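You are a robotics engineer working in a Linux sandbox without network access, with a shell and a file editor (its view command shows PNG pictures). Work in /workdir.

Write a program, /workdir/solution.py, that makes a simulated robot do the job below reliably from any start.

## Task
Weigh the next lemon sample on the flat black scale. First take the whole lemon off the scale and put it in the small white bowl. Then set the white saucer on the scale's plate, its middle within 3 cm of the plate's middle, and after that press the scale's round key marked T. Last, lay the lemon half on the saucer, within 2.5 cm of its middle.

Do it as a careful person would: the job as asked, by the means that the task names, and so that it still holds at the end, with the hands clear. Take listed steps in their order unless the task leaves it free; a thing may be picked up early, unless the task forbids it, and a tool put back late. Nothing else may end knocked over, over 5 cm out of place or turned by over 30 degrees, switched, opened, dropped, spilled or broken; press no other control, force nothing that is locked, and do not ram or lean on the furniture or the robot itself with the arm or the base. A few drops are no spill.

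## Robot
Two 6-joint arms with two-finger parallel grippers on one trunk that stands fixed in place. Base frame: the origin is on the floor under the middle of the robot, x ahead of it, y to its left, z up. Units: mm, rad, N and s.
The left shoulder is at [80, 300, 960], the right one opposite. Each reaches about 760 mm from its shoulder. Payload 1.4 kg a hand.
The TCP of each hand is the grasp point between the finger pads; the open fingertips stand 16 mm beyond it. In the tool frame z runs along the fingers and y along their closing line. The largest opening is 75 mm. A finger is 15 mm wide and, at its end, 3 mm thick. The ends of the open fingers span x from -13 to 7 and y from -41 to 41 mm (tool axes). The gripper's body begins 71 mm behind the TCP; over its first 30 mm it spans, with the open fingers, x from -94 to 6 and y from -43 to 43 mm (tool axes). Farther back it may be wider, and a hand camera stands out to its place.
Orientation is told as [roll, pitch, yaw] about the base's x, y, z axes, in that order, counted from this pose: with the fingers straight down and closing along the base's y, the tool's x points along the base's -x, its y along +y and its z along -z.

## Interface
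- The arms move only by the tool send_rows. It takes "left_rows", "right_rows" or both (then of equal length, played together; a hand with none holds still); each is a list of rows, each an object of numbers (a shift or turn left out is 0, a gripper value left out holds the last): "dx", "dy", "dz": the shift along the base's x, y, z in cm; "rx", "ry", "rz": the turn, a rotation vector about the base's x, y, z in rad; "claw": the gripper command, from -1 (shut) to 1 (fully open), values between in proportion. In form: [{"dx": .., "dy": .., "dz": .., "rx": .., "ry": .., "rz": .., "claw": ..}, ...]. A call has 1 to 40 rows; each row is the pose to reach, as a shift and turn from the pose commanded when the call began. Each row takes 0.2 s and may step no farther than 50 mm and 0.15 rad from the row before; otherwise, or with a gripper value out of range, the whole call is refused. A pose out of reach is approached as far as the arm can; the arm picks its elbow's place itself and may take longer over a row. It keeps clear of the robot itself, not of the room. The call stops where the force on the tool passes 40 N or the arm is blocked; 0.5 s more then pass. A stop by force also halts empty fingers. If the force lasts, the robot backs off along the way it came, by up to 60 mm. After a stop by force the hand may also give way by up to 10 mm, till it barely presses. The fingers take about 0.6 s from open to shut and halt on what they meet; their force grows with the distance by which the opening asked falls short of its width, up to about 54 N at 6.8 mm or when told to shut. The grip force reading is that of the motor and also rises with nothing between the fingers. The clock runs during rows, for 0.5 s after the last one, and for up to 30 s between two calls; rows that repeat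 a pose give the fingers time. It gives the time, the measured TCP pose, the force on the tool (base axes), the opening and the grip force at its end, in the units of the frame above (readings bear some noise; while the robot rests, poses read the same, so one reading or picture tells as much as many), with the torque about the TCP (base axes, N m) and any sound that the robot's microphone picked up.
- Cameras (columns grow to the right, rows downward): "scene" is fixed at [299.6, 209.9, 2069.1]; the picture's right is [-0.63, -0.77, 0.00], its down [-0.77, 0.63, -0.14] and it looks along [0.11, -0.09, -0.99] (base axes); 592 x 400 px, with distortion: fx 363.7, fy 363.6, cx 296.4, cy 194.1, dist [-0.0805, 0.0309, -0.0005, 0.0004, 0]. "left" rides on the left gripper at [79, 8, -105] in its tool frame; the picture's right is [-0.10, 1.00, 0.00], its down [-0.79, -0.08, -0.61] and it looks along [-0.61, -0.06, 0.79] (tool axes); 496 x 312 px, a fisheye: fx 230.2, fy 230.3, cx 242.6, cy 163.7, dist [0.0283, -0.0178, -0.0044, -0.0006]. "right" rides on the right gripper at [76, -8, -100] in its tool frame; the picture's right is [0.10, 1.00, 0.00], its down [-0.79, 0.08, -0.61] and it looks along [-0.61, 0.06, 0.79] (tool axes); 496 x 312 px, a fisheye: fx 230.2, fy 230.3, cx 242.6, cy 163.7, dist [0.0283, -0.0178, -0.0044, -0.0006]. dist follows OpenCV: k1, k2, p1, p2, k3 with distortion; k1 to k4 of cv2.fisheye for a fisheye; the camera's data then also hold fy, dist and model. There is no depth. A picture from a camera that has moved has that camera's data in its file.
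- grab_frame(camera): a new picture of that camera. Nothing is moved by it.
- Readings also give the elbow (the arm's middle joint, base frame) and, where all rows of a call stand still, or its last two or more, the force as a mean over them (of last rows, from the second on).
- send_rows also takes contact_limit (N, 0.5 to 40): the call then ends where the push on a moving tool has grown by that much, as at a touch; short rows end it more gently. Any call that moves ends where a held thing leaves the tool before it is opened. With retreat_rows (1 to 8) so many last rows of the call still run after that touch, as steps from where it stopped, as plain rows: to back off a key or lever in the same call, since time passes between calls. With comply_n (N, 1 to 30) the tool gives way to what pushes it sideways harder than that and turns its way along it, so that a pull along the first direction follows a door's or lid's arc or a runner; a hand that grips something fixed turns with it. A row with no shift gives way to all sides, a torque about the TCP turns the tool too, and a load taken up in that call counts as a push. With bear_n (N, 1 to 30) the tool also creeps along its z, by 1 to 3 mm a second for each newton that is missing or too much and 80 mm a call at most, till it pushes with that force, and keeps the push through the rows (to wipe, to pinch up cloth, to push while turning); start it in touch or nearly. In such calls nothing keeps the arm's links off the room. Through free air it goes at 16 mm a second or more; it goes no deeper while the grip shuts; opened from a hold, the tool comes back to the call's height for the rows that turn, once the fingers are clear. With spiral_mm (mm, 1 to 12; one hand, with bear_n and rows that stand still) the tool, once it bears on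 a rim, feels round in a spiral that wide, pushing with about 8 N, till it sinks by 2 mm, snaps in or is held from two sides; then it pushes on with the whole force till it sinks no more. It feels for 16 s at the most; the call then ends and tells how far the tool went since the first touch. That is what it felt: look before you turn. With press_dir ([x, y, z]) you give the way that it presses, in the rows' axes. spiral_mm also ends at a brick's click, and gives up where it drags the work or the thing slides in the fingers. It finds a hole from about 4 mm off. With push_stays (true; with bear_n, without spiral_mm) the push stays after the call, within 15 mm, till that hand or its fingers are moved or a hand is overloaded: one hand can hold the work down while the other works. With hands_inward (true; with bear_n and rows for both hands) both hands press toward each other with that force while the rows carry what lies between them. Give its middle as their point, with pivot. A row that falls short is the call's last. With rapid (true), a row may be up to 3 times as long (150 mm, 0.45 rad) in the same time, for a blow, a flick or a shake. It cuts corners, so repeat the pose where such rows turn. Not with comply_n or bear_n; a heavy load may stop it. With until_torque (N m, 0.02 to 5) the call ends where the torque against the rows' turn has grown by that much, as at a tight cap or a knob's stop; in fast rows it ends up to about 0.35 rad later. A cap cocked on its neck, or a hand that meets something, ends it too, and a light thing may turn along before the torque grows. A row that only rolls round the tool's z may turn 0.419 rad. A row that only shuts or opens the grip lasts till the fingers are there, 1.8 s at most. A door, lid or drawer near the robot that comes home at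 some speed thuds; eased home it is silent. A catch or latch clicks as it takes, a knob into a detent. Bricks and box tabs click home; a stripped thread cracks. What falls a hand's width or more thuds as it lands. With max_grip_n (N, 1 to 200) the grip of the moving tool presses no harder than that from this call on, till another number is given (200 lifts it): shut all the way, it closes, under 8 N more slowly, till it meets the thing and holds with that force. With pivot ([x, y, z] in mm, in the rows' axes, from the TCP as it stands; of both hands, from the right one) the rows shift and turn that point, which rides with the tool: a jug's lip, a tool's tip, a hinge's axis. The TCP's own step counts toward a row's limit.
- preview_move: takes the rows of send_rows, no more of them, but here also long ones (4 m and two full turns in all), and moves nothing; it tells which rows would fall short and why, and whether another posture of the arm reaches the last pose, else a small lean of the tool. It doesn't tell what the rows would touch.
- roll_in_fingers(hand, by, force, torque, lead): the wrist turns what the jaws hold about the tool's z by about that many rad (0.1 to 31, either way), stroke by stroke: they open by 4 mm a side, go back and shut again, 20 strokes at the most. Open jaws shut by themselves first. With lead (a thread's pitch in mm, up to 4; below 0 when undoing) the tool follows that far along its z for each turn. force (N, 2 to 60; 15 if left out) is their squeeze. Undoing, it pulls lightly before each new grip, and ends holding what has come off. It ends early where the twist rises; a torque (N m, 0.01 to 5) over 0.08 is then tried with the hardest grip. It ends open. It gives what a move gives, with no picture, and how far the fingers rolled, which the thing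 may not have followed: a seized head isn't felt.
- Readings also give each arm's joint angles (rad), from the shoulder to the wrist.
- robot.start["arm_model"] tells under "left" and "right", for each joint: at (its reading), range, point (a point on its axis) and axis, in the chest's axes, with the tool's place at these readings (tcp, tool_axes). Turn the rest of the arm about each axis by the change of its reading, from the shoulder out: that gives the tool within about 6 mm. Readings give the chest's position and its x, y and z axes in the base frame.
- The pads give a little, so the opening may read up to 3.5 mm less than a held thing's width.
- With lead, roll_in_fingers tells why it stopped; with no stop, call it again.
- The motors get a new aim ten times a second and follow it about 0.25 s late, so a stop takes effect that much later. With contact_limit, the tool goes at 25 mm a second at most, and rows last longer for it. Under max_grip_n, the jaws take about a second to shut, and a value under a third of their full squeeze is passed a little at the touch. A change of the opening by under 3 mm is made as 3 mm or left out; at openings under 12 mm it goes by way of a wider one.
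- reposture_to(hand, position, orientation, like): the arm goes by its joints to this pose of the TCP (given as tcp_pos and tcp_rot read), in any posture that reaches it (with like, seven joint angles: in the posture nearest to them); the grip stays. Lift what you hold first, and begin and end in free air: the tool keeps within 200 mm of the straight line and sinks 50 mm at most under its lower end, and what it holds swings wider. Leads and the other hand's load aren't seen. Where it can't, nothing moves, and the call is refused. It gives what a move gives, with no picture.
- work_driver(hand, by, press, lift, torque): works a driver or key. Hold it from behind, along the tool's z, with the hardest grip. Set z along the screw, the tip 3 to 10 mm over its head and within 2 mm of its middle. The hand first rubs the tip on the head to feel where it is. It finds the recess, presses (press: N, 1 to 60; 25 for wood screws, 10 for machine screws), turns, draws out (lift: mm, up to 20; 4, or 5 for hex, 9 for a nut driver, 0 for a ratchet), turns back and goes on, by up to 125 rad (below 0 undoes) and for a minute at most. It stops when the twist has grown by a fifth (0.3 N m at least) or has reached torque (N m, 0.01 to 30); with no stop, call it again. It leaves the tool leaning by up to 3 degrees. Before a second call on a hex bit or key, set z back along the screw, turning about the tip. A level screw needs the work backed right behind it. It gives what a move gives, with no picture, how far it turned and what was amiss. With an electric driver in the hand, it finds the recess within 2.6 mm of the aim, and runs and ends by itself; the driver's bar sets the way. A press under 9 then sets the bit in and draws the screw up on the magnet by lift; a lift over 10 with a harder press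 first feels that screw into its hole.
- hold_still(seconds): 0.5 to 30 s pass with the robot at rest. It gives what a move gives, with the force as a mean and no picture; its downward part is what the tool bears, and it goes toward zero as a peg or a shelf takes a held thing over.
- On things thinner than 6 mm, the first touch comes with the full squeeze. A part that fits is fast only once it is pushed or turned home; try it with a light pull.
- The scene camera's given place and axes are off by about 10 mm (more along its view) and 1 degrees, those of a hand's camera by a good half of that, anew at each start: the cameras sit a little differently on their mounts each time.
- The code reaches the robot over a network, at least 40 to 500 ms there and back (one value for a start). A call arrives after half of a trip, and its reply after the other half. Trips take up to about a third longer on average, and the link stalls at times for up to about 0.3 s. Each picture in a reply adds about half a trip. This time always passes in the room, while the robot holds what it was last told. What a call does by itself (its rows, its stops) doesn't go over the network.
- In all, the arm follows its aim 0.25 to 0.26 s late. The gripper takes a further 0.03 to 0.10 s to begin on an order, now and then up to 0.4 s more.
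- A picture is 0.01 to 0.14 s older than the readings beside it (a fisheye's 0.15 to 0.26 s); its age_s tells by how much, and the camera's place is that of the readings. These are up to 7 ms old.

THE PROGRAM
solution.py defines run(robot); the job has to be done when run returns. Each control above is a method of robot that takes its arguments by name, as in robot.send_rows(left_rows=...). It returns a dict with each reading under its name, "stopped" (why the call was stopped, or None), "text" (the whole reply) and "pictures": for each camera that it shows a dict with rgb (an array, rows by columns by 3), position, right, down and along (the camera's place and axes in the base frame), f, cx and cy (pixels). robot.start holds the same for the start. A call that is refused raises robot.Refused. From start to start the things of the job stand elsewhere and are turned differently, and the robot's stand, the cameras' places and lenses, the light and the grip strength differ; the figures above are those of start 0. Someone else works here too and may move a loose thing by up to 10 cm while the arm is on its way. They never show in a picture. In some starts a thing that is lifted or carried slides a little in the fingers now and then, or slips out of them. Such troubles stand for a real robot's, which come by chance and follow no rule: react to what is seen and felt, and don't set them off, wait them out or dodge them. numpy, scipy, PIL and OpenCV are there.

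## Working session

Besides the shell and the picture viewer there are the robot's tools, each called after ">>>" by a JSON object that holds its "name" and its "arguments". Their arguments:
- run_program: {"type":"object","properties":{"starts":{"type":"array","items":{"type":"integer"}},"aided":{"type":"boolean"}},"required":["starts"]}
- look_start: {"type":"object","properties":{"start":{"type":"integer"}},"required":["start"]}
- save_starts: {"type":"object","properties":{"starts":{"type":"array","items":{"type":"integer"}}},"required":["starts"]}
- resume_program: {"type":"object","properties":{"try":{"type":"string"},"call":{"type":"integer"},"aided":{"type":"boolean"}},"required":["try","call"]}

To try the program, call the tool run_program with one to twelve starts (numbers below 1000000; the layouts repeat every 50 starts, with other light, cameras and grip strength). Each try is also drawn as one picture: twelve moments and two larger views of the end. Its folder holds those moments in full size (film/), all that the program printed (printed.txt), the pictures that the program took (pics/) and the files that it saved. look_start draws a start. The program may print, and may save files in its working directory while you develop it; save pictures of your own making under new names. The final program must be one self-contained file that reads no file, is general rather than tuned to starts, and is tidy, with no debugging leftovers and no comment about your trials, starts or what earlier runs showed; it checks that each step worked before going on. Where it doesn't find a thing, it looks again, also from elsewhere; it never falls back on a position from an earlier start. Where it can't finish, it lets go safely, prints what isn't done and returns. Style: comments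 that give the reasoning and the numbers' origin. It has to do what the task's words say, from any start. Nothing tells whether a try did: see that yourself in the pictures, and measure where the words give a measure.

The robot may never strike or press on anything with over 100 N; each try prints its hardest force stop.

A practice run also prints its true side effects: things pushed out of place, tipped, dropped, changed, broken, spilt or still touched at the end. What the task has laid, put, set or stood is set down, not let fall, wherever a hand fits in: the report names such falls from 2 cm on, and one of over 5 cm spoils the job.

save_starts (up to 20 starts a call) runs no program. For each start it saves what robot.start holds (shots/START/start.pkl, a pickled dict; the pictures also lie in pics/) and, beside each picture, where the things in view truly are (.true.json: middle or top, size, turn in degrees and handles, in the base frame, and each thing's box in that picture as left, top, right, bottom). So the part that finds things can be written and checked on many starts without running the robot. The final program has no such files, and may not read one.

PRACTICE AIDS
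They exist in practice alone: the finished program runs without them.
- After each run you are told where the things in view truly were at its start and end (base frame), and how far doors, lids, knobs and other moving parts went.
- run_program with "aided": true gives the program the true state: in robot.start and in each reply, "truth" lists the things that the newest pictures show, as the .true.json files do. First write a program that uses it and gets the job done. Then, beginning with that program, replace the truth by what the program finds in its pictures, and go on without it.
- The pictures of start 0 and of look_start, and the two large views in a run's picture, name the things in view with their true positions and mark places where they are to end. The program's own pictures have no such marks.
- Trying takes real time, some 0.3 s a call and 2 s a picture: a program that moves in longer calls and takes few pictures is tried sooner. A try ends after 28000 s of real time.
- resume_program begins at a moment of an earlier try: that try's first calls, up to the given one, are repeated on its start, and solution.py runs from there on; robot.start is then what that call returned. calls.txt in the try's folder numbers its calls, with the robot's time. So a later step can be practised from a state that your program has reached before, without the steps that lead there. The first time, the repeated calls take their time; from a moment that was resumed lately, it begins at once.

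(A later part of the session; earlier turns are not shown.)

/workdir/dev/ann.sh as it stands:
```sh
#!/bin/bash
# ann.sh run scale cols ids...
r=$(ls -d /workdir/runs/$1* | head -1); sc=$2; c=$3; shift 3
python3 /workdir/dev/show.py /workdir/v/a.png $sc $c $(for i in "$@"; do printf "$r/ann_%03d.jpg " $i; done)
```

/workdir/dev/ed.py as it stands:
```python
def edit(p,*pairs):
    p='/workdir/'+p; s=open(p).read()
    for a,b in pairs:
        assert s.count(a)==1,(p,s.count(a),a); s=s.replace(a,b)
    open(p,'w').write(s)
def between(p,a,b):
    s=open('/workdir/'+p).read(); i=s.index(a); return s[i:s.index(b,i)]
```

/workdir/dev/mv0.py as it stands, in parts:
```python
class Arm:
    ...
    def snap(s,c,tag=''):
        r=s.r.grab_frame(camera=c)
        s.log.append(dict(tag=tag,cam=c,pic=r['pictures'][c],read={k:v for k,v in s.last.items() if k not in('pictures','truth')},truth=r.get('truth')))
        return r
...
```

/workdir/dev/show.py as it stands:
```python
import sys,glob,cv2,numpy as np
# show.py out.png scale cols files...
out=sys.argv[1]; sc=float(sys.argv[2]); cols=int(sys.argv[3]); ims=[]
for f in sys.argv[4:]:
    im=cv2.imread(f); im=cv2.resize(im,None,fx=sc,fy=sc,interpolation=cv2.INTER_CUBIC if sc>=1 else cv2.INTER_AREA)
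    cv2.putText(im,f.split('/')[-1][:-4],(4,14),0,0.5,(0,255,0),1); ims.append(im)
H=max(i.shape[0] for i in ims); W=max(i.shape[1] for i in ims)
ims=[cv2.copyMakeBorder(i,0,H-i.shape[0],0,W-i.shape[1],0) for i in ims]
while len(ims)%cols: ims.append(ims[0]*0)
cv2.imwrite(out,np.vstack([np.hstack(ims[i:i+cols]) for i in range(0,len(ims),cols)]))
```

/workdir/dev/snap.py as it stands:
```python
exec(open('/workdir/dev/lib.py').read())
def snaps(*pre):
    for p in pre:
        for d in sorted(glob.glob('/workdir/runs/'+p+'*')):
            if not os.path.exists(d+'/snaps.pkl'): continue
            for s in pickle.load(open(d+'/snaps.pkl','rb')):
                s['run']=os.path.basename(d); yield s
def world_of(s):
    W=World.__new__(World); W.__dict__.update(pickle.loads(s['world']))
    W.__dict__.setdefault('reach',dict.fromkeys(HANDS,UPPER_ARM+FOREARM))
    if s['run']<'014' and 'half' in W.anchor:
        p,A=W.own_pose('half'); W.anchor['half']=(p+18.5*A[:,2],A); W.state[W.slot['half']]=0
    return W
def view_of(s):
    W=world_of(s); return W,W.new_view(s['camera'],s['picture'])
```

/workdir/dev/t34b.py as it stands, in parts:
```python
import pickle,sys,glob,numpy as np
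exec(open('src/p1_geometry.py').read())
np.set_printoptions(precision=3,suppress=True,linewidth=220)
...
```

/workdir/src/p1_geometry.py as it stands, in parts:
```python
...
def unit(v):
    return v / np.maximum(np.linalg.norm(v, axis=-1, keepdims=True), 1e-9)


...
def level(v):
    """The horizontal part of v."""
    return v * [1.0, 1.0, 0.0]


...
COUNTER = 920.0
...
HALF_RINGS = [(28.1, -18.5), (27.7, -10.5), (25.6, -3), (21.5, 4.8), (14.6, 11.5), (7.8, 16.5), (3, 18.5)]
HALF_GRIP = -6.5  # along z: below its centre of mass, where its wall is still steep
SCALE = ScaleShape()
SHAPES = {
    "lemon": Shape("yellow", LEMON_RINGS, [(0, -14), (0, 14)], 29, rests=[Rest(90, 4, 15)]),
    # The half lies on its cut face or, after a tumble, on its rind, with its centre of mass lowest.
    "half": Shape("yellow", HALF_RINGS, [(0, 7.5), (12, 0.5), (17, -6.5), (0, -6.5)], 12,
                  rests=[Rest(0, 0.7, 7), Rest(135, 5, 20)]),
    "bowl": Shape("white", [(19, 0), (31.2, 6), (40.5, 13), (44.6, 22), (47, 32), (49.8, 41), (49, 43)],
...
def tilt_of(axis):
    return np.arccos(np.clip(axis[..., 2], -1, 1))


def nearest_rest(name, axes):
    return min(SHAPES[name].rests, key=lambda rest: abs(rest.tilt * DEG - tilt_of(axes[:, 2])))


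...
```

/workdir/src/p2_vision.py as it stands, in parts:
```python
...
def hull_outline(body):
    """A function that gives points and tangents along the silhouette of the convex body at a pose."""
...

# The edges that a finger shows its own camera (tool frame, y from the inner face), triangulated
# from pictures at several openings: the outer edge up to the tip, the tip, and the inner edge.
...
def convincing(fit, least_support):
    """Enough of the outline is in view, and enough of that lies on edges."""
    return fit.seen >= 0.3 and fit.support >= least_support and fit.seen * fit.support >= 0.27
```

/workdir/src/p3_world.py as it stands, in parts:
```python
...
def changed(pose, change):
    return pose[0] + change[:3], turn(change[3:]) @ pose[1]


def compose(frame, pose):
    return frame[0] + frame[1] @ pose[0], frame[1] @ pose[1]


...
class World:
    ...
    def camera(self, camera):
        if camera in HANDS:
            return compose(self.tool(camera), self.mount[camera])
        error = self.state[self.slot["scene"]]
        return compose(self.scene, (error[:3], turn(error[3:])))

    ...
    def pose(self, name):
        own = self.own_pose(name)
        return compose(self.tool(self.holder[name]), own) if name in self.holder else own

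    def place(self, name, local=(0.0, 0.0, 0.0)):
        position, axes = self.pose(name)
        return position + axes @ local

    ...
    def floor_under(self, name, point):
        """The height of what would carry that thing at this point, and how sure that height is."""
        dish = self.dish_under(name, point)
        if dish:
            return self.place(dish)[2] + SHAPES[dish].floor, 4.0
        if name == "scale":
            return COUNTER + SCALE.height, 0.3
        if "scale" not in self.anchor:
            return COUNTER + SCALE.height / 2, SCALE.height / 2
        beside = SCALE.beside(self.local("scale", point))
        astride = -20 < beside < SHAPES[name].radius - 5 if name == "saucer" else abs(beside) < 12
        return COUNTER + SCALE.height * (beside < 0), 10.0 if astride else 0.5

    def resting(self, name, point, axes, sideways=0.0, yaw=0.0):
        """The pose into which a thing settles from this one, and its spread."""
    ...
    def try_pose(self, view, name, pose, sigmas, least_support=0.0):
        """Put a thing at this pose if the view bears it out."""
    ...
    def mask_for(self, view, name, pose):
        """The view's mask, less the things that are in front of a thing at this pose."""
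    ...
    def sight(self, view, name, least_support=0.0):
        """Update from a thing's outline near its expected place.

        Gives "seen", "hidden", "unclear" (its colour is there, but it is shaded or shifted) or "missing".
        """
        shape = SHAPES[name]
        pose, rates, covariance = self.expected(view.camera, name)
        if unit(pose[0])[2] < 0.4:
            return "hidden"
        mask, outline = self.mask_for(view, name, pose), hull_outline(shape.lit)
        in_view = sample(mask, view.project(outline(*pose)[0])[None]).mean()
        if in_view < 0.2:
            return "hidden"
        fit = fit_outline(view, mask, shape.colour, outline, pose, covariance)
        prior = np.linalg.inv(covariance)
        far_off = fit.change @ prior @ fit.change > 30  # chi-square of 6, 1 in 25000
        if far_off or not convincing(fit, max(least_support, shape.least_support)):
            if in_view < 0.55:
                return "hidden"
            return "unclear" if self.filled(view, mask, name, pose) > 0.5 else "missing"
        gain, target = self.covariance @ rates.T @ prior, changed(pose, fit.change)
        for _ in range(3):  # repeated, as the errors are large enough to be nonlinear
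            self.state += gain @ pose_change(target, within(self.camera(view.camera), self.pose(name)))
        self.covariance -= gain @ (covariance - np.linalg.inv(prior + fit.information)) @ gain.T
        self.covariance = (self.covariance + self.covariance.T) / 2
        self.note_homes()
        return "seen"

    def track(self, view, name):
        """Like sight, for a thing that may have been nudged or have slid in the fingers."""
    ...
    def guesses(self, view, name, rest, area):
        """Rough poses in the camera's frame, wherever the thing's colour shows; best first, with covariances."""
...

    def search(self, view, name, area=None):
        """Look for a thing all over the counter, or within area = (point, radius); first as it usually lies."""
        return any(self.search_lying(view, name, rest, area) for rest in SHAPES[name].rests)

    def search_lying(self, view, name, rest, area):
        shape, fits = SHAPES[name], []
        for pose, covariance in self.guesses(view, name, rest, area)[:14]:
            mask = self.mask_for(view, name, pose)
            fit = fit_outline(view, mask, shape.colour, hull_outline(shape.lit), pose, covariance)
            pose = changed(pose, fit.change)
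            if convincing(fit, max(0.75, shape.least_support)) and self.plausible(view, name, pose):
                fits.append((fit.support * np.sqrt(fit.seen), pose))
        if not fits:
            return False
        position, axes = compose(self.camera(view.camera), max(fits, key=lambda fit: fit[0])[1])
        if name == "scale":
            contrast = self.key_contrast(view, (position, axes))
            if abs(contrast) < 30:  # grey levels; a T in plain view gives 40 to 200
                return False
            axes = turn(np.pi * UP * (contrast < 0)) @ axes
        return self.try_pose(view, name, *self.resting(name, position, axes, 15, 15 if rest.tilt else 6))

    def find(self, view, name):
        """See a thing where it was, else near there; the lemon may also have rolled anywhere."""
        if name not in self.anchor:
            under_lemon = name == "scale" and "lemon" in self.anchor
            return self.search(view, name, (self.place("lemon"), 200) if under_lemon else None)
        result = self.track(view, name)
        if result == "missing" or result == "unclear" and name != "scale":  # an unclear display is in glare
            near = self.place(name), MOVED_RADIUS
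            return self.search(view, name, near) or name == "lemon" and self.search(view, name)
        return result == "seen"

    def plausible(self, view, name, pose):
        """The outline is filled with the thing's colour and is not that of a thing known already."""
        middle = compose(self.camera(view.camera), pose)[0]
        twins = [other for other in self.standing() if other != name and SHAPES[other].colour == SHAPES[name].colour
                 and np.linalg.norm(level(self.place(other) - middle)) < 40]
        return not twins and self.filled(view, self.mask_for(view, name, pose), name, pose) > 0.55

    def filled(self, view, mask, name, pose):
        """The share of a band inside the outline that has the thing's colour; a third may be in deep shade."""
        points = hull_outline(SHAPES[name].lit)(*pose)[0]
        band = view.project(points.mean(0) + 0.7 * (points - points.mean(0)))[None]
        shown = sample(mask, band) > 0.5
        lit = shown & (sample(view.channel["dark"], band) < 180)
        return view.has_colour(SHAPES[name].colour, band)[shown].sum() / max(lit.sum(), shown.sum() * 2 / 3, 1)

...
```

View /workdir/v/a.png

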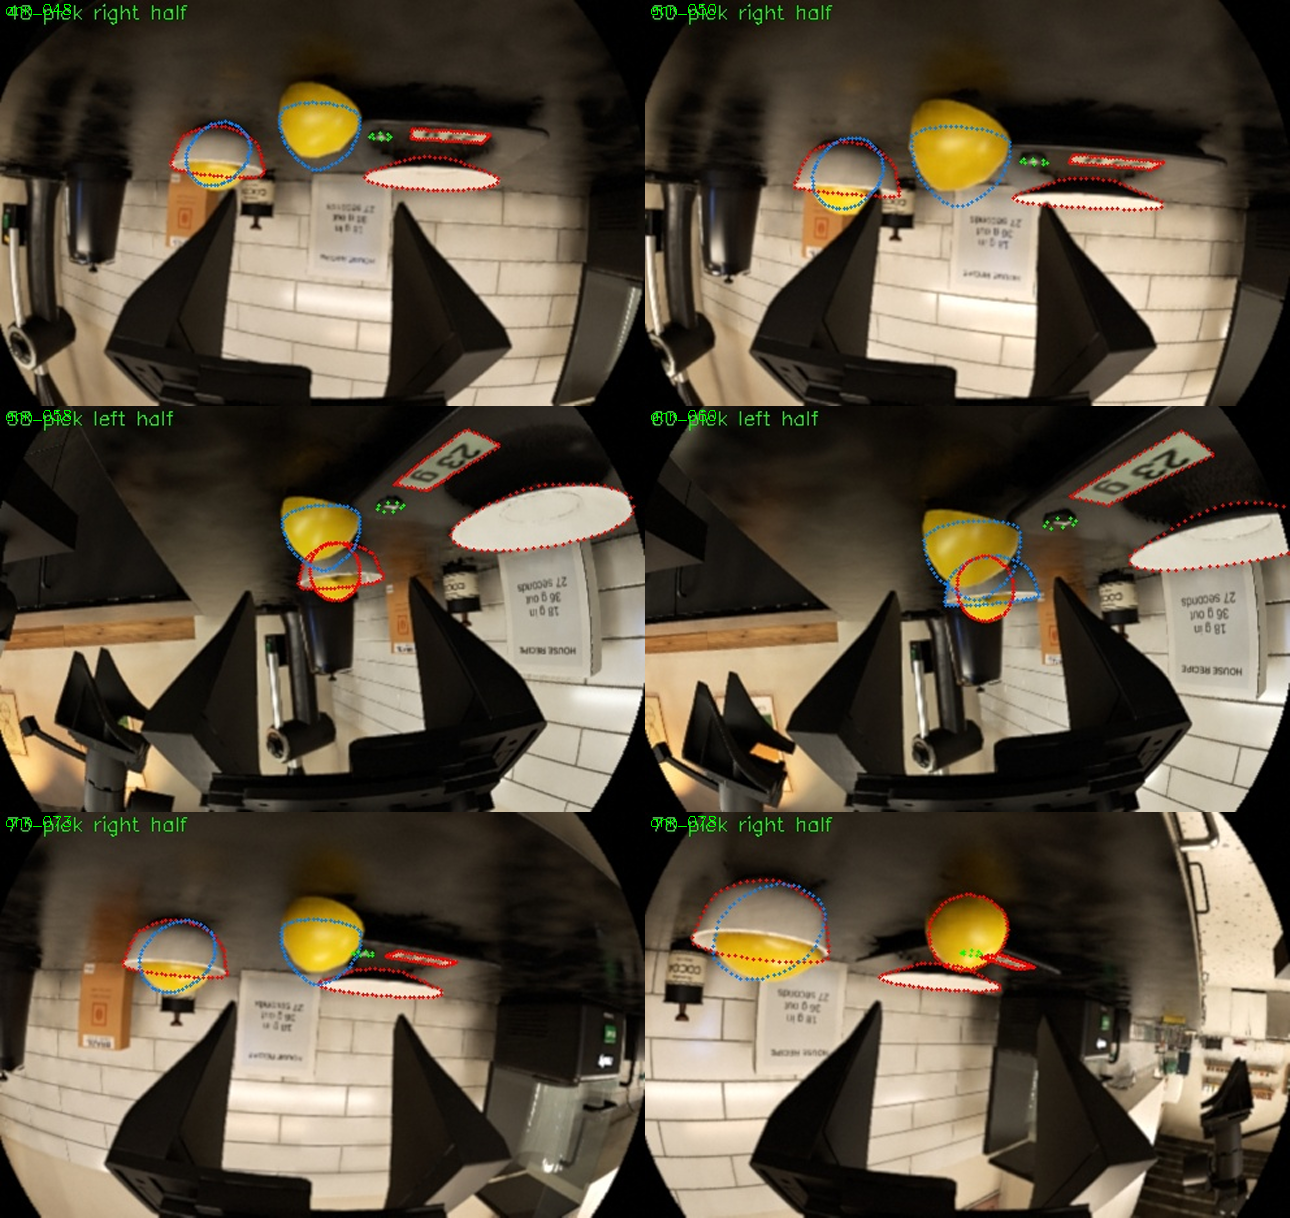

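```bash
cd /workdir && dev/ann.sh 020_start1 1.3 2 33 35 37 39 42 45 && python3 - <<'E'
import cv2,numpy as np
a=[cv2.imread('/workdir/runs/020_start1/ann_%03d.jpg'%i) for i in (32,46)]
cv2.imwrite('/workdir/v/b.png',cv2.resize(np.hstack(a),None,fx=1.4,fy=1.4,interpolation=cv2.INTER_CUBIC))
E
```

```text
(no output)
```

View /workdir/v/a.png

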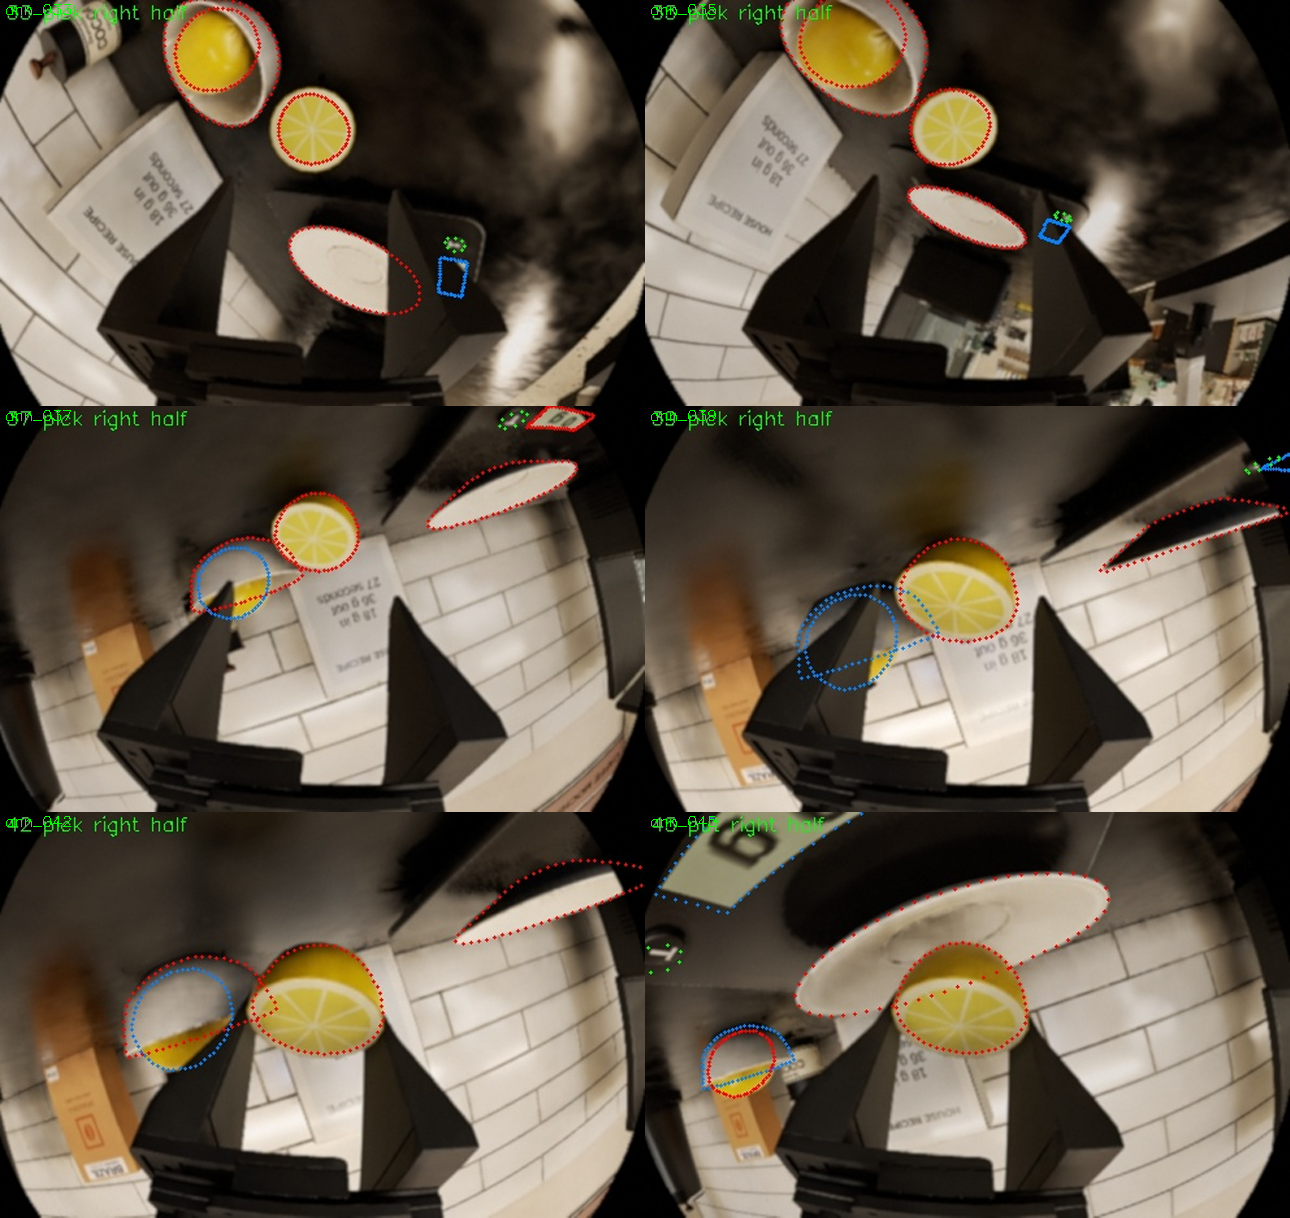

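View /workdir/v/b.png

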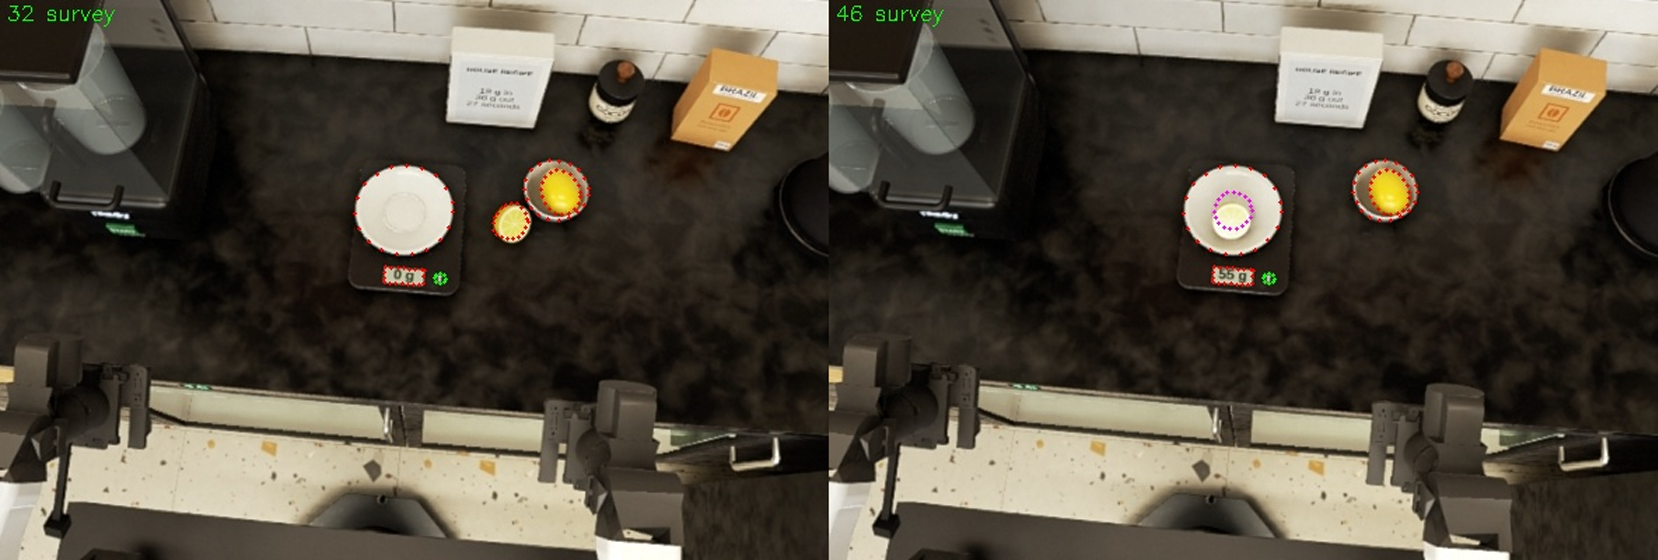

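```bash
cd /workdir && cat dev/t_rind.py; python3 - <<'E'
exec(open('/workdir/dev/snap.py').read())
np.set_printoptions(linewidth=250)
S={(s['run'],s['i']):s for s in snaps('020_start1','013_start19')}
def line(k,a,b,n):
    rgb=S[k]['picture']['rgb'].astype(int); p=np.linspace(a,b,n).round().astype(int); v=rgb[p[:,1],p[:,0]]
    print(k); print(' Y',(v[:,0]+v[:,1])//2-v[:,2]); print(' G',v[:,1]); print(' B',v[:,2])
line(('020_start1',33),(240,100),(280,100),41)
line(('020_start1',39),(240,125),(240,190),44)
line(('020_start1',45),(245,90),(245,195),53)
line(('020_start1',32),(350,158),(382,158),33)
line(('020_start1',46),(288,135),(288,178),44)
print([(k[1],s['camera'],s['tag']) for k,s in S.items() if k[0]=='013_start19' and k[1]>=40])
E
```

```text
exec(open('/workdir/dev/t_plan.py').read().split("if __name__")[0])
for s in map(int,sys.argv[1:]):
  for where in ('counter','saucer'):
    for yaw in range(0,360,45):
        W=true_world(s); P=Planner(W)
        for n in ('lemon','saucer'):
            g=GOALS[n]; W.reset(n,W.resting(n,W.place(g.carrier,g.point),W.pose(n)[1])[0],spread(1,1,1,1))
        n='half'; at=W.place(n) if where=='counter' else W.place('saucer')+[18,18,0]
        W.reset(n,W.resting(n,at,lying(SHAPES[n].rests[1],yaw*DEG))[0],spread(1,1,1,1))
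        for leg in range(3):
            t=time.time()
            try: h,pick,g=P.route(n,GOALS[n])
            except Setback as e: print(s,where,yaw,'NONE %.1fs'%(time.time()-t)); break
            grip=within((pick.position,pick.axes),W.pose(n)); put=P.put(h,n,grip,g)
            print(s,where,yaw,h[0],'%.1fs'%(time.time()-t),'RELAY' if g.taker else '','pick',desc(W,h,pick),'z%.0f'%grip[0][2],'| put',desc(W,h,put),'theta %.0f'%np.degrees(tilt_of(put.axes@grip[1][:,2])))
            W.reset(n,W.resting(n,*compose((put.position,put.axes),grip))[0],spread(1,1,1,1))
            if not g.taker: break
('020_start1', 33)
 Y [ 51  57  67  76  83  87  88  87  88  89  90  92  94  95  98  99 100 101 102 105 107 110 111 111 104  91  72  54  44  44  51  60  61  48  29  16  10   9   9  10  10]
 G [191 189 186 184 185 185 186 186 186 186 186 185 184 182 182 181 181 181 180 179 179 179 179 179 179 180 186 192 192 194 189 168 123  67  24  12  14  15  14  16  17]
 B [146 138 126 115 109 106 106 107 106 105 104 101  98  95  92  90  89  88  86  82  80  78  76  77  83  97 121 144 154 156 145 117  71  26   0   0   7   9   8   9  10]
('020_start1', 39)
 Y [ 44  59  79 120 127 128 129 128 128 126 124 116 110  94  86  79  79  83  79  67  67  85  94 105 105 101  99  95  92  89  87  82  76  59  52  37  27  14  12  12  13  12  12  14]
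 G [204 201 196 189 189 189 189 185 184 185 184 182 182 185 186 191 190 184 183 190 189 181 175 169 167 167 166 165 165 168 169 173 173 179 181 174 179 191 192 191 191 190 190 189]
 B [166 149 125  79  72  71  70  67  66  69  70  76  82 100 109 121 120 110 113 131 130 105  91  74  72  76  77  80  83  89  92 101 106 128 137 144 158 181 184 182 182 182 182 179]
('020_start1', 45)
 Y [ 31  31  31  31  34  49  68  76  81  86  90  94  96  99 103 109 116 123 120  82  43  36  44  77 107 108 102  87  77  69  66  65  68  77  85  82  70  63  74  84  80  71  66  61  61  64  63  52  39  30  23  21  23]
 G [142 145 147 147 148 120  97  91  89  88  87  88  89  92  96 103 108 114 127 168 190 190 188 178 169 167 167 167 170 175 173 171 168 163 159 156 160 161 157 149 146 144 142 135 128 123 119 123 126 128 150 162 170]
 B [119 121 123 123 122  82  44  31  23  18  14  11   9  10  10  11  10   9  23  97 153 159 150 109  70  68  73  87 101 113 115 113 108  94  82  82  98 105  91  74  75  82  84  82  76  68  65  79  94 105 133 147 153]
('020_start1', 32)
 Y [ 17  35  78 129 156 148 114  81  73  86 100 106 109 111 108 101  94  92  92  97 104 109 114 116 111  99  80  61  50  35  11   8   5]
 G [ 28  29  76 153 172 178 199 228 230 223 225 228 228 227 220 218 226 222 222 224 221 217 219 219 218 219 227 236 200  83   9  10  11]
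 B [ 14   0   8  38  31  44  95 153 161 141 129 126 123 120 116 121 136 134 134 131 121 112 109 107 111 124 151 179 154  51   0   3   8]
('020_start1', 46)
 Y [25 26 28 28 28 29 31 36 48 59 54 42 38 50 60 62 59 57 54 53 47 39 31 29 29 32 33 32 30 27 25 24 22 19 21 30 39 45 45 45 43 40 37 32]
 G [204 201 188 186 191 189 191 191 189 182 215 245 245 237 238 240 241 242 242 243 242 246 249 249 246 246 247 247 247 249 250 250 249 250 248 207 157 162 170 173 181 188 194 202]
 B [182 179 165 162 167 165 165 160 147 130 166 206 208 188 179 179 183 186 189 191 196 207 217 220 216 213 214 215 217 221 224 225 226 230 227 181 124 125 132 135 145 154 162 174]
[(40, 'scene', 'survey '), (41, 'scene', 'survey '), (42, 'left', 'pick left saucer'), (43, 'left', 'pick left saucer'), (44, 'left', 'pick left saucer'), (45, 'left', 'pick left saucer'), (46, 'left', 'pick left saucer'), (47, 'left', 'put left saucer'), (48, 'left', 'put left saucer'), (49, 'left', 'put left saucer'), (50, 'scene', 'survey '), (51, 'right', 'tare '), (52, 'right', 'tare '), (53, 'right', 'tare '), (54, 'scene', 'survey '), (55, 'right', 'pick right half'), (56, 'scene', 'pick right half'), (57, 'right', 'pick right half'), (58, 'scene', 'pick right half'), (59, 'scene', 'survey '), (60, 'left', 'pick left half'), (61, 'scene', 'pick left half'), (62, 'scene', 'survey '), (63, 'right', 'pick right half'), (64, 'scene', 'pick right half'), (65, 'right', 'pick right half'), (66, 'scene', 'pick right half'), (67, 'scene', 'survey '), (68, 'left', 'pick left half'), (69, 'scene', 'pick left half'), (70, 'left', 'pick left half'), (71, 'scene', 'pick left half'), (72, 'scene', 'survey '), (73, 'right', 'pick right half'), (74, 'scene', 'pick right half'), (75, 'right', 'pick right half'), (76, 'scene', 'pick right half'),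 (77, 'scene', 'survey '), (78, 'left', 'pick left half'), (79, 'scene', 'pick left half'), (80, 'left', 'pick left half'), (81, 'scene', 'pick left half')]
```

```bash
cd /workdir && cp -r src src_bak_020 && cat > /tmp/e.py <<'E'
exec(open('dev/ed.py').read())
edit('src/p1_geometry.py',
('''HALF_GRIP = -6.5 ''','''HALF_PITH = 3.8  # the width of the white ring round its pulp
HALF_GRIP = -6.5 '''))
edit('src/p2_vision.py',
('''# The edges that a finger shows''','''def colour_outline(name):
    """Like hull_outline, for what shows of a thing's colour."""
    whole = hull_outline(SHAPES[name].lit)

    def without_pith(position, axes):
        points, tangents = whole(position, axes)
        if axes[:, 2] @ unit(position) > 0.25:  # the cut face is turned to the camera by 15 degrees or more
            local = (points - position) @ axes
            points = points - HALF_PITH * (local[:, 2:] < HALF_RINGS[0][1] + 1) * unit(level(local)) @ axes.T
        return points, tangents
    return without_pith if name == "half" else whole


# The edges that a finger shows'''))
s=open('src/p3_world.py').read()
s=s.replace('hull_outline(shape.lit)','colour_outline(name)').replace('hull_outline(SHAPES[name].lit)','colour_outline(name)')
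open('src/p3_world.py','w').write(s)
edit('src/p3_world.py',
('''        astride = -20 < beside < SHAPES[name].radius - 5 if name == "saucer" else abs(beside) < 12
        return COUNTER + SCALE.height * (beside < 0), 10.0 if astride else 0.5
''','''        astride = -15 < beside < SHAPES[name].radius - 5
        return COUNTER + SCALE.height * (beside < 0), SCALE.height if astride else 0.5
'''),
('''        result = self.track(view, name)
        if result == "missing" or''','''        floor = self.floor_under(name, self.place(name))
        result = self.track(view, name)
        if result == "seen" and not np.allclose(self.floor_under(name, self.place(name)), floor, atol=3):
            return self.try_pose(view, name, *self.resting(name, *self.pose(name), 8, 8))  # it is on something else
        if result == "missing" or'''))
E
python3 /tmp/e.py; cat dev/lib.py | head -20; cat > dev/t_rind2.py <<'E'
exec(open('/workdir/dev/snap.py').read())
if len(sys.argv)>1: HALF_PITH=float(sys.argv[1])
_fo=fit_outline
def fit_outline(*a):
    global FIT; FIT=_fo(*a); return FIT
for s in snaps('020_start1','013_start19'):
    t=s['truth'].get('lemon half')
    if not t or t.get('tilt',0)<120: continue
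    W,v=view_of(s)
    if 'half' in W.holder:
        r=W.track(v,'half')
    else:
        tb=s['truth'].get('kitchen scale tare button')
        r=W.search(v,'half',(W.place('half'),150))
    off=np.array([-16.5,3.7,-.3]) if s['run']=='020_start1' else 0
    ax=W.pose('half')[1][:,2]
    print(s['run'],s['i'],s['camera'],r,'(%.0f,%.0f)'%(100*FIT.seen,100*FIT.support),(W.place('half')-t['centre']-off).round(1),'tilt %.0f yaw %.0f'%(np.degrees(tilt_of(ax)),np.degrees(np.arctan2(ax[1],ax[0]))),t['yaw'])
E
python3 dev/t_rind2.py 0 > /tmp/a.txt & python3 dev/t_rind2.py > /tmp/b.txt; wait; paste /tmp/a.txt <(cut -d' ' -f4- /tmp/b.txt)
```

```text
import sys,time,pickle,os; sys.path.insert(0,'/workdir/dev')
import glob
exec(''.join(open(p).read()+'\n\n' for p in sorted(glob.glob('/workdir/src/p*.py'))))
import truth as TT
N=dict(lemon='lemon',half='lemon half',bowl='sugar bowl',saucer='saucer')
np.set_printoptions(precision=1,suppress=True,linewidth=200)
def true_place(T,n):
    if n=='scale': return np.array(T['kitchen scale tare button']['centre'])+[0,0,2]
    return np.array(T[N[n]]['centre'])-[0,0,dict(lemon=0,half=0,bowl=21.5,saucer=9.5)[n]]
def est_place(W,n): return W.place(n,SCALE.key) if n=='scale' else W.place(n)
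def draw(W,view,scale=2):
    im=cv2.resize(view.rgb[...,::-1].astype(np.uint8),None,fx=scale,fy=scale,interpolation=cv2.INTER_CUBIC)
    m=cv2.resize(view.mask,None,fx=scale,fy=scale,interpolation=cv2.INTER_NEAREST)
    cs,_=cv2.findContours((m>.5).astype(np.uint8),cv2.RETR_LIST,cv2.CHAIN_APPROX_NONE); cv2.drawContours(im,cs,-1,(255,128,0),1)
    def dots(P,c):
        for u,v in view.project(P[unit(P)[:,2]>0.2]): cv2.circle(im,(int(round((u+.5)*scale-.5)),int(round((v+.5)*scale-.5))),1,c,-1)
    cam=W.camera(view.camera)
    for n in W.anchor:
        pose=within(cam,W.pose(n))
        if unit(pose[0])[2]<0.3: continue
020_start1 32 scene True (100,82) [-6.1 -8.9 -0.1] tilt 135 yaw -99 -70.0	True (100,86) [-2.3  3.6 -0.1] tilt 138 yaw 55 -70.0
020_start1 33 right True (100,77) [ 9.6  7.1 -0.3] tilt 0 yaw 39 -70.0	True (100,77) [ 9.6  7.1 -0.3] tilt 0 yaw 39 -70.0
020_start1 34 scene True (100,86) [-5.5 -9.  -0.1] tilt 135 yaw -99 -70.0	True (100,75) [ 2.6 -0.3 -0.1] tilt 135 yaw 17 -70.0
020_start1 35 right True (100,62) [ 5.9 23.4 -0.2] tilt 0 yaw -117 -70.0	True (100,62) [ 5.9 23.4 -0.2] tilt 0 yaw -117 -70.0
020_start1 36 scene True (100,84) [-5.1 -9.8 -0.1] tilt 134 yaw -94 -70.0	True (100,80) [-2.2  3.  -0.1] tilt 138 yaw 58 -70.0
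020_start1 37 right True (100,73) [-3.3  2.3 -0.1] tilt 136 yaw 59 -70.0	True (100,82) [-0.3  1.3 -0.3] tilt 137 yaw 43 -70.0
020_start1 38 right True (100,80) [-2.3  2.3 -0. ] tilt 136 yaw 55 -70.0	True (100,88) [ 1.7  1.2 -0.3] tilt 137 yaw 40 -70.0
020_start1 39 right True (100,75) [ 7.2  4.2 -0.1] tilt 133 yaw 44 -70.0	True (100,80) [ 2.6  1.7 -0.3] tilt 136 yaw 39 -70.0
020_start1 40 right False (100,45) [ 5.5  1.2 -0.3] tilt 131 yaw 27 -70.0	True (100,75) [ 3.2  1.6 -0.2] tilt 136 yaw 38 -70.0
020_start1 41 scene False (2,0) [ 5.5  1.2 -0.3] tilt 131 yaw 27 -70.0	False (0,0) [ 5.5  1.2 -0.3] tilt 131 yaw 27 -70.0
020_start1 42 right seen (73,95) [14.7  1.9 -2.1] tilt 135 yaw 30 -67.0	seen (79,84) [12.6  1.  -0.9] tilt 135 yaw 30 -67.0
020_start1 43 right seen (70,95) [13.3 -1.5 -4.2] tilt 134 yaw 17 -81.0	seen (71,80) [11.6 -1.8 -2.9] tilt 134 yaw 17 -81.0
020_start1 44 right seen (70,92) [13.7 -1.9 -3.8] tilt 135 yaw 17 -81.0	seen (75,86) [11.8 -2.1 -2.6] tilt 135 yaw 17 -81.0
020_start1 45 right seen (73,85) [13.6 -1.7 -4. ] tilt 136 yaw 16 -81.0	seen (77,81) [11.7 -1.9 -2.6] tilt 135 yaw 17 -81.0
020_start1 46 scene False (73,85) [16.2 -2.   0.1] tilt 135 yaw 16 -81.0	False (77,81) [16.2 -2.   0.1] tilt 135 yaw 16 -81.0
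020_start1 47 left False (0,0) [16.2 -2.   0.1] tilt 135 yaw 16 -81.0	False (0,0) [16.2 -2.   0.1] tilt 135 yaw 16 -81.0
020_start1 48 right False (0,0) [16.2 -2.   0.1] tilt 135 yaw 16 -81.0	False (0,0) [16.2 -2.   0.1] tilt 135 yaw 16 -81.0
020_start1 49 left True (89,80) [ 35.5 -14.7  -5.4] tilt 143 yaw 16 -81.0	True (89,88) [22.3 -9.1 -2.4] tilt 133 yaw 7 -81.0
013_start19 41 scene True (100,91) [ -7.5 -15.3  -0.5] tilt 0 yaw -83 13.0	True (100,91) [ -7.5 -15.3  -0.5] tilt 0 yaw -83 13.0
013_start19 42 left False (100,91) [ -7.6 -15.3  -0.5] tilt 0 yaw 128 13.0	False (100,91) [ -7.6 -15.3  -0.5] tilt 0 yaw 128 13.0
013_start19 43 left False (100,91) [ -7.5 -15.3  -0.5] tilt 0 yaw 128 13.0	False (100,91) [ -7.5 -15.3  -0.5] tilt 0 yaw 128 13.0
013_start19 44 left False (100,91) [ -7.5 -15.3  -0.5] tilt 0 yaw 128 13.0	False (100,91) [ -7.5 -15.3  -0.5] tilt 0 yaw 128 13.0
013_start19 45 left False (100,91) [ -7.5 -15.3  -0.5] tilt 0 yaw 128 13.0	False (100,91) [ -7.5 -15.3  -0.5] tilt 0 yaw 128 13.0
013_start19 46 left False (100,91) [ -7.5 -15.3  -0.5] tilt 0 yaw 128 13.0	False (100,91) [ -7.5 -15.3  -0.5] tilt 0 yaw 128 13.0
013_start19 47 left False (84,11) [ -7.6 -15.3  -0.5] tilt 0 yaw 128 13.0	False (34,11) [ -7.6 -15.3  -0.5] tilt 0 yaw 128 13.0
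013_start19 48 left False (27,20) [ -7.6 -15.3  -0.5] tilt 0 yaw 128 13.0	False (27,20) [ -7.6 -15.3  -0.5] tilt 0 yaw 128 13.0
013_start19 49 left False (73,10) [ -7.6 -15.3  -0.5] tilt 0 yaw 128 13.0	False (73,10) [ -7.6 -15.3  -0.5] tilt 0 yaw 128 13.0
013_start19 50 scene True (100,91) [ -7.8 -15.   -0.5] tilt 0 yaw -72 13.0	True (100,91) [ -7.8 -15.   -0.5] tilt 0 yaw -72 13.0
013_start19 51 right True (77,86) [ -3.4 -10.   -0.3] tilt 139 yaw -53 13.0	True (77,91) [ -3.4 -11.7  -0.4] tilt 135 yaw -48 13.0
013_start19 52 right True (100,82) [-5.5 -9.7 -0.3] tilt 137 yaw -50 13.0	True (100,62) [-3.9 -3.7 -0.4] tilt 136 yaw 38 13.0
013_start19 53 right True (93,81) [-4.6 -9.8 -0.3] tilt 139 yaw -49 13.0	True (95,89) [ -4.  -11.7  -0.4] tilt 136 yaw -53 13.0
013_start19 54 scene True (100,91) [ -8.  -14.9  -0.5] tilt 0 yaw -97 13.0	True (100,91) [ -8.  -14.9  -0.5] tilt 0 yaw -97 13.0
013_start19 55 right True (100,80) [ -5.4 -11.5  -0.4] tilt 135 yaw -61 13.0	True (100,95) [ -4.4 -11.1  -0.4] tilt 135 yaw -56 13.0
013_start19 56 scene True (100,91) [ -8.6 -14.8  -0.5] tilt 0 yaw 61 13.0	True (100,91) [ -8.6 -14.8  -0.5] tilt 0 yaw 61 13.0
013_start19 57 right False (100,64) [ -8.5 -15.   -0.5] tilt 0 yaw 113 13.0	True (100,77) [ -5.4 -11.7  -0.4] tilt 135 yaw -55 13.0
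013_start19 58 scene True (100,93) [ -9.5 -14.9  -0.5] tilt 0 yaw 66 13.0	True (100,93) [ -9.5 -14.9  -0.5] tilt 0 yaw 66 13.0
013_start19 59 scene True (100,91) [ -7.9 -15.1  -0.5] tilt 0 yaw -79 13.0	True (100,91) [ -7.9 -15.1  -0.5] tilt 0 yaw -79 13.0
013_start19 60 left True (100,66) [ -7.1 -17.6  -0.5] tilt 132 yaw -73 13.0	True (100,75) [ -6.9 -11.9  -0.4] tilt 133 yaw -69 13.0
013_start19 61 scene False (36,100) [ -9.  -14.2  -0.6] tilt 0 yaw 73 13.0	False (41,100) [ -9.  -14.2  -0.6] tilt 0 yaw 73 13.0
013_start19 62 scene True (100,91) [ -7.9 -15.3  -0.5] tilt 0 yaw -17 13.0	True (100,91) [ -7.9 -15.3  -0.5] tilt 0 yaw -17 13.0
013_start19 63 right True (100,93) [ -3.4 -11.9  -0.3] tilt 142 yaw -42 13.0	True (100,93) [ -3.4 -11.9  -0.3] tilt 142 yaw -42 13.0
013_start19 64 scene True (100,89) [ -8.7 -15.2  -0.5] tilt 0 yaw 61 13.0	True (100,89) [ -8.7 -15.2  -0.5] tilt 0 yaw 61 13.0
013_start19 65 right True (100,89) [ -4.7 -12.6  -0.2] tilt 134 yaw -62 13.0	True (100,89) [ -4.7 -12.6  -0.2] tilt 134 yaw -62 13.0
013_start19 66 scene True (100,93) [ -9.2 -15.3  -0.5] tilt 0 yaw 53 13.0	True (100,93) [ -9.2 -15.3  -0.5] tilt 0 yaw 53 13.0
013_start19 67 scene True (100,91) [ -8.  -15.1  -0.5] tilt 0 yaw -30 13.0	True (100,91) [ -8.  -15.1  -0.5] tilt 0 yaw -30 13.0
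013_start19 68 left True (100,68) [ -5.1 -13.6  -0.4] tilt 135 yaw -70 13.0	True (100,71) [-4.7 -6.4 -0.4] tilt 136 yaw -87 13.0
013_start19 69 scene True (98,93) [ -9.2 -14.3  -0.5] tilt 0 yaw 66 13.0	True (98,93) [ -9.2 -14.3  -0.5] tilt 0 yaw 66 13.0
013_start19 70 left True (100,96) [-6.5 -8.3 -0.1] tilt 135 yaw -52 13.0	True (100,91) [ -4.1 -11.   -0.6] tilt 135 yaw -55 13.0
013_start19 71 scene True (48,100) [ -9.4 -14.1  -0.5] tilt 0 yaw 71 13.0	True (48,100) [ -9.4 -14.1  -0.5] tilt 0 yaw 71 13.0
013_start19 72 scene True (100,91) [ -8.  -14.9  -0.5] tilt 0 yaw -75 13.0	True (100,91) [ -8.  -14.9  -0.5] tilt 0 yaw -75 13.0
013_start19 73 right True (100,86) [ -3.9 -13.   -0.3] tilt 134 yaw -60 13.0	True (100,86) [ -3.9 -13.   -0.3] tilt 134 yaw -60 13.0
013_start19 74 scene True (100,91) [ -8.  -15.   -0.5] tilt 0 yaw -10 13.0	True (100,91) [ -8.  -15.   -0.5] tilt 0 yaw -10 13.0
013_start19 75 right True (100,80) [ -4.2 -12.6  -0.3] tilt 134 yaw -60 13.0	True (100,80) [ -4.2 -12.6  -0.3] tilt 134 yaw -60 13.0
013_start19 76 scene True (100,91) [ -8.1 -14.9  -0.5] tilt 0 yaw -31 13.0	True (100,91) [ -8.1 -14.9  -0.5] tilt 0 yaw -31 13.0
013_start19 77 scene True (100,91) [ -8.  -15.   -0.5] tilt 0 yaw -42 13.0	True (100,91) [ -8.  -15.   -0.5] tilt 0 yaw -42 13.0
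013_start19 78 left True (100,75) [  2.2 -18.4  -0.5] tilt 133 yaw -50 13.0	True (100,75) [  0.4 -23.9  -0.4] tilt 136 yaw -23 13.0
013_start19 79 scene False (70,31) [ -8.1 -14.9  -0.6] tilt 0 yaw 49 13.0	False (61,18) [ -8.1 -14.9  -0.6] tilt 0 yaw 49 13.0
013_start19 80 left True (100,80) [  2.4 -30.4  -0.3] tilt 135 yaw -27 13.0	True (100,66) [ -0.4 -28.3  -0.3] tilt 139 yaw -30 13.0
013_start19 81 scene False (70,26) [ -8.1 -14.9  -0.6] tilt 0 yaw 49 13.0	False (70,21) [ -8.1 -14.9  -0.6] tilt 0 yaw 49 13.0
```

```bash
cd /workdir && cat > /tmp/e.py <<'E'
exec(open('dev/ed.py').read())
s=open('src/p3_world.py').read()
a=s.index('    def search(self'); b=s.index('        if name == "scale":\n            contrast')
s=s[:a]+'''    def search(self, view, name, area=None):
        """Look for a thing all over the counter, or within area = (point, radius)."""
        shape, best, found = SHAPES[name], 0.0, None
        # A tumbled thing has more freedom to fit by chance, so it has to fit clearly better.
        for rest, worth in zip(shape.rests, (1.0, 0.92)):
            for pose, covariance in self.guesses(view, name, rest, area)[:14] if worth > best else []:
                mask = self.mask_for(view, name, pose)
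                fit = fit_outline(view, mask, shape.colour, colour_outline(name), pose, covariance)
                pose, score = changed(pose, fit.change), worth * fit.support * np.sqrt(fit.seen)
                if score > best and convincing(fit, max(0.75, shape.least_support)) and self.plausible(view, name, pose):
                    best, found = score, pose
        if found is None:
            return False
        position, axes = compose(self.camera(view.camera), found)
'''+s[b:]
s=s.replace("        return self.try_pose(view, name, *self.resting(name, position, axes, 15, 15 if rest.tilt else 6))",
"        return self.try_pose(view, name, *self.resting(name, position, axes, 15, 15 if nearest_rest(name, axes).tilt else 6))")
open('src/p3_world.py','w').write(s)
E
python3 /tmp/e.py; python3 dev/t_rind2.py | grep -v False; cat dev/t_scene.py; ls shots | wc -l
```

```text
020_start1 32 scene True (100,86) [-2.3  3.6 -0.1] tilt 138 yaw 55 -70.0
020_start1 33 right True (100,77) [ 9.6  7.1 -0.3] tilt 0 yaw 39 -70.0
020_start1 34 scene True (100,75) [ 2.6 -0.3 -0.1] tilt 135 yaw 17 -70.0
020_start1 35 right True (100,82) [ 2.2 -0.4 -0.1] tilt 136 yaw 36 -70.0
020_start1 36 scene True (100,80) [-2.2  3.  -0.1] tilt 138 yaw 58 -70.0
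020_start1 37 right True (100,82) [-0.3  1.3 -0.3] tilt 137 yaw 43 -70.0
020_start1 38 right True (100,88) [ 1.7  1.2 -0.3] tilt 137 yaw 40 -70.0
020_start1 39 right True (100,80) [ 2.6  1.7 -0.3] tilt 136 yaw 39 -70.0
020_start1 40 right True (100,75) [ 3.2  1.6 -0.2] tilt 136 yaw 38 -70.0
020_start1 42 right seen (79,84) [12.6  1.  -0.9] tilt 135 yaw 30 -67.0
020_start1 43 right seen (71,80) [11.6 -1.8 -2.9] tilt 134 yaw 17 -81.0
020_start1 44 right seen (75,86) [11.8 -2.1 -2.6] tilt 135 yaw 17 -81.0
020_start1 45 right seen (77,81) [11.7 -1.9 -2.6] tilt 135 yaw 17 -81.0
020_start1 49 left True (89,88) [22.3 -9.1 -2.4] tilt 133 yaw 7 -81.0
013_start19 41 scene True (100,93) [ -2.4 -10.1  -0.4] tilt 137 yaw -61 13.0
013_start19 50 scene True (100,91) [ -7.8 -15.   -0.5] tilt 0 yaw -72 13.0
013_start19 51 right True (77,91) [ -3.4 -11.7  -0.4] tilt 135 yaw -48 13.0
013_start19 52 right True (100,62) [-3.9 -3.7 -0.4] tilt 136 yaw 38 13.0
013_start19 53 right True (95,89) [ -4.  -11.7  -0.4] tilt 136 yaw -53 13.0
013_start19 54 scene True (100,91) [ -8.  -14.9  -0.5] tilt 0 yaw -97 13.0
013_start19 55 right True (100,95) [ -4.4 -11.1  -0.4] tilt 135 yaw -56 13.0
013_start19 56 scene True (100,91) [ -8.6 -14.8  -0.5] tilt 0 yaw 61 13.0
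013_start19 57 right True (100,77) [ -5.4 -11.7  -0.4] tilt 135 yaw -55 13.0
013_start19 58 scene True (100,93) [ -9.5 -14.9  -0.5] tilt 0 yaw 66 13.0
013_start19 59 scene True (100,91) [ -7.9 -15.1  -0.5] tilt 0 yaw -79 13.0
013_start19 62 scene True (100,91) [ -7.9 -15.3  -0.5] tilt 0 yaw -17 13.0
013_start19 63 right True (100,93) [ -3.4 -11.9  -0.3] tilt 142 yaw -42 13.0
013_start19 64 scene True (100,95) [ -3.5 -10.4  -0.4] tilt 137 yaw -64 13.0
013_start19 65 right True (100,89) [ -4.7 -12.6  -0.2] tilt 134 yaw -62 13.0
013_start19 66 scene True (100,93) [ -9.2 -15.3  -0.5] tilt 0 yaw 53 13.0
013_start19 67 scene True (100,91) [ -8.  -15.1  -0.5] tilt 0 yaw -30 13.0
013_start19 68 left True (100,71) [-4.7 -6.4 -0.4] tilt 136 yaw -87 13.0
013_start19 69 scene True (98,93) [ -9.2 -14.3  -0.5] tilt 0 yaw 66 13.0
013_start19 70 left True (100,91) [ -4.1 -11.   -0.6] tilt 135 yaw -55 13.0
013_start19 71 scene True (48,100) [ -9.4 -14.1  -0.5] tilt 0 yaw 71 13.0
013_start19 72 scene True (100,91) [ -8.  -14.9  -0.5] tilt 0 yaw -75 13.0
013_start19 73 right True (100,86) [ -3.9 -13.   -0.3] tilt 134 yaw -60 13.0
013_start19 74 scene True (100,91) [ -8.  -15.   -0.5] tilt 0 yaw -10 13.0
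013_start19 75 right True (100,80) [ -4.2 -12.6  -0.3] tilt 134 yaw -60 13.0
013_start19 76 scene True (100,91) [ -8.1 -14.9  -0.5] tilt 0 yaw -31 13.0
013_start19 77 scene True (100,91) [ -8.  -15.   -0.5] tilt 0 yaw -42 13.0
013_start19 78 left True (100,75) [  0.4 -23.9  -0.4] tilt 136 yaw -23 13.0
013_start19 80 left True (100,66) [ -0.4 -28.3  -0.3] tilt 139 yaw -30 13.0
exec(open('/workdir/dev/lib.py').read())
for s in map(int,sys.argv[1:]):
    d=TT.load(s); T=TT.truth(s); W=World(d); t=time.time(); v=W.new_view('scene',d['pictures']['scene']); out=[]
    for n in SEARCH_ORDER: W.find(v,n)
    E={n:(W.place(n)-T[N[n]]['centre'])[:2] for n in N if n in W.anchor}
    if 'scale' in W.anchor: E['key']=(W.place('scale',SCALE.key)-T['kitchen scale tare button']['centre'])[:2]
    m=np.median(list(E.values()),0); worst=max(np.linalg.norm(e-m) for e in E.values())
    if len(E)<5 or worst>15: print(s,'%.1fs'%(time.time()-t),'off',m,'worst %.0f'%worst,'MISSING' if len(E)<5 else '',set(SHAPES)-set(W.anchor) or '',{k:e-m for k,e in E.items()} if worst>15 else '')
50
```

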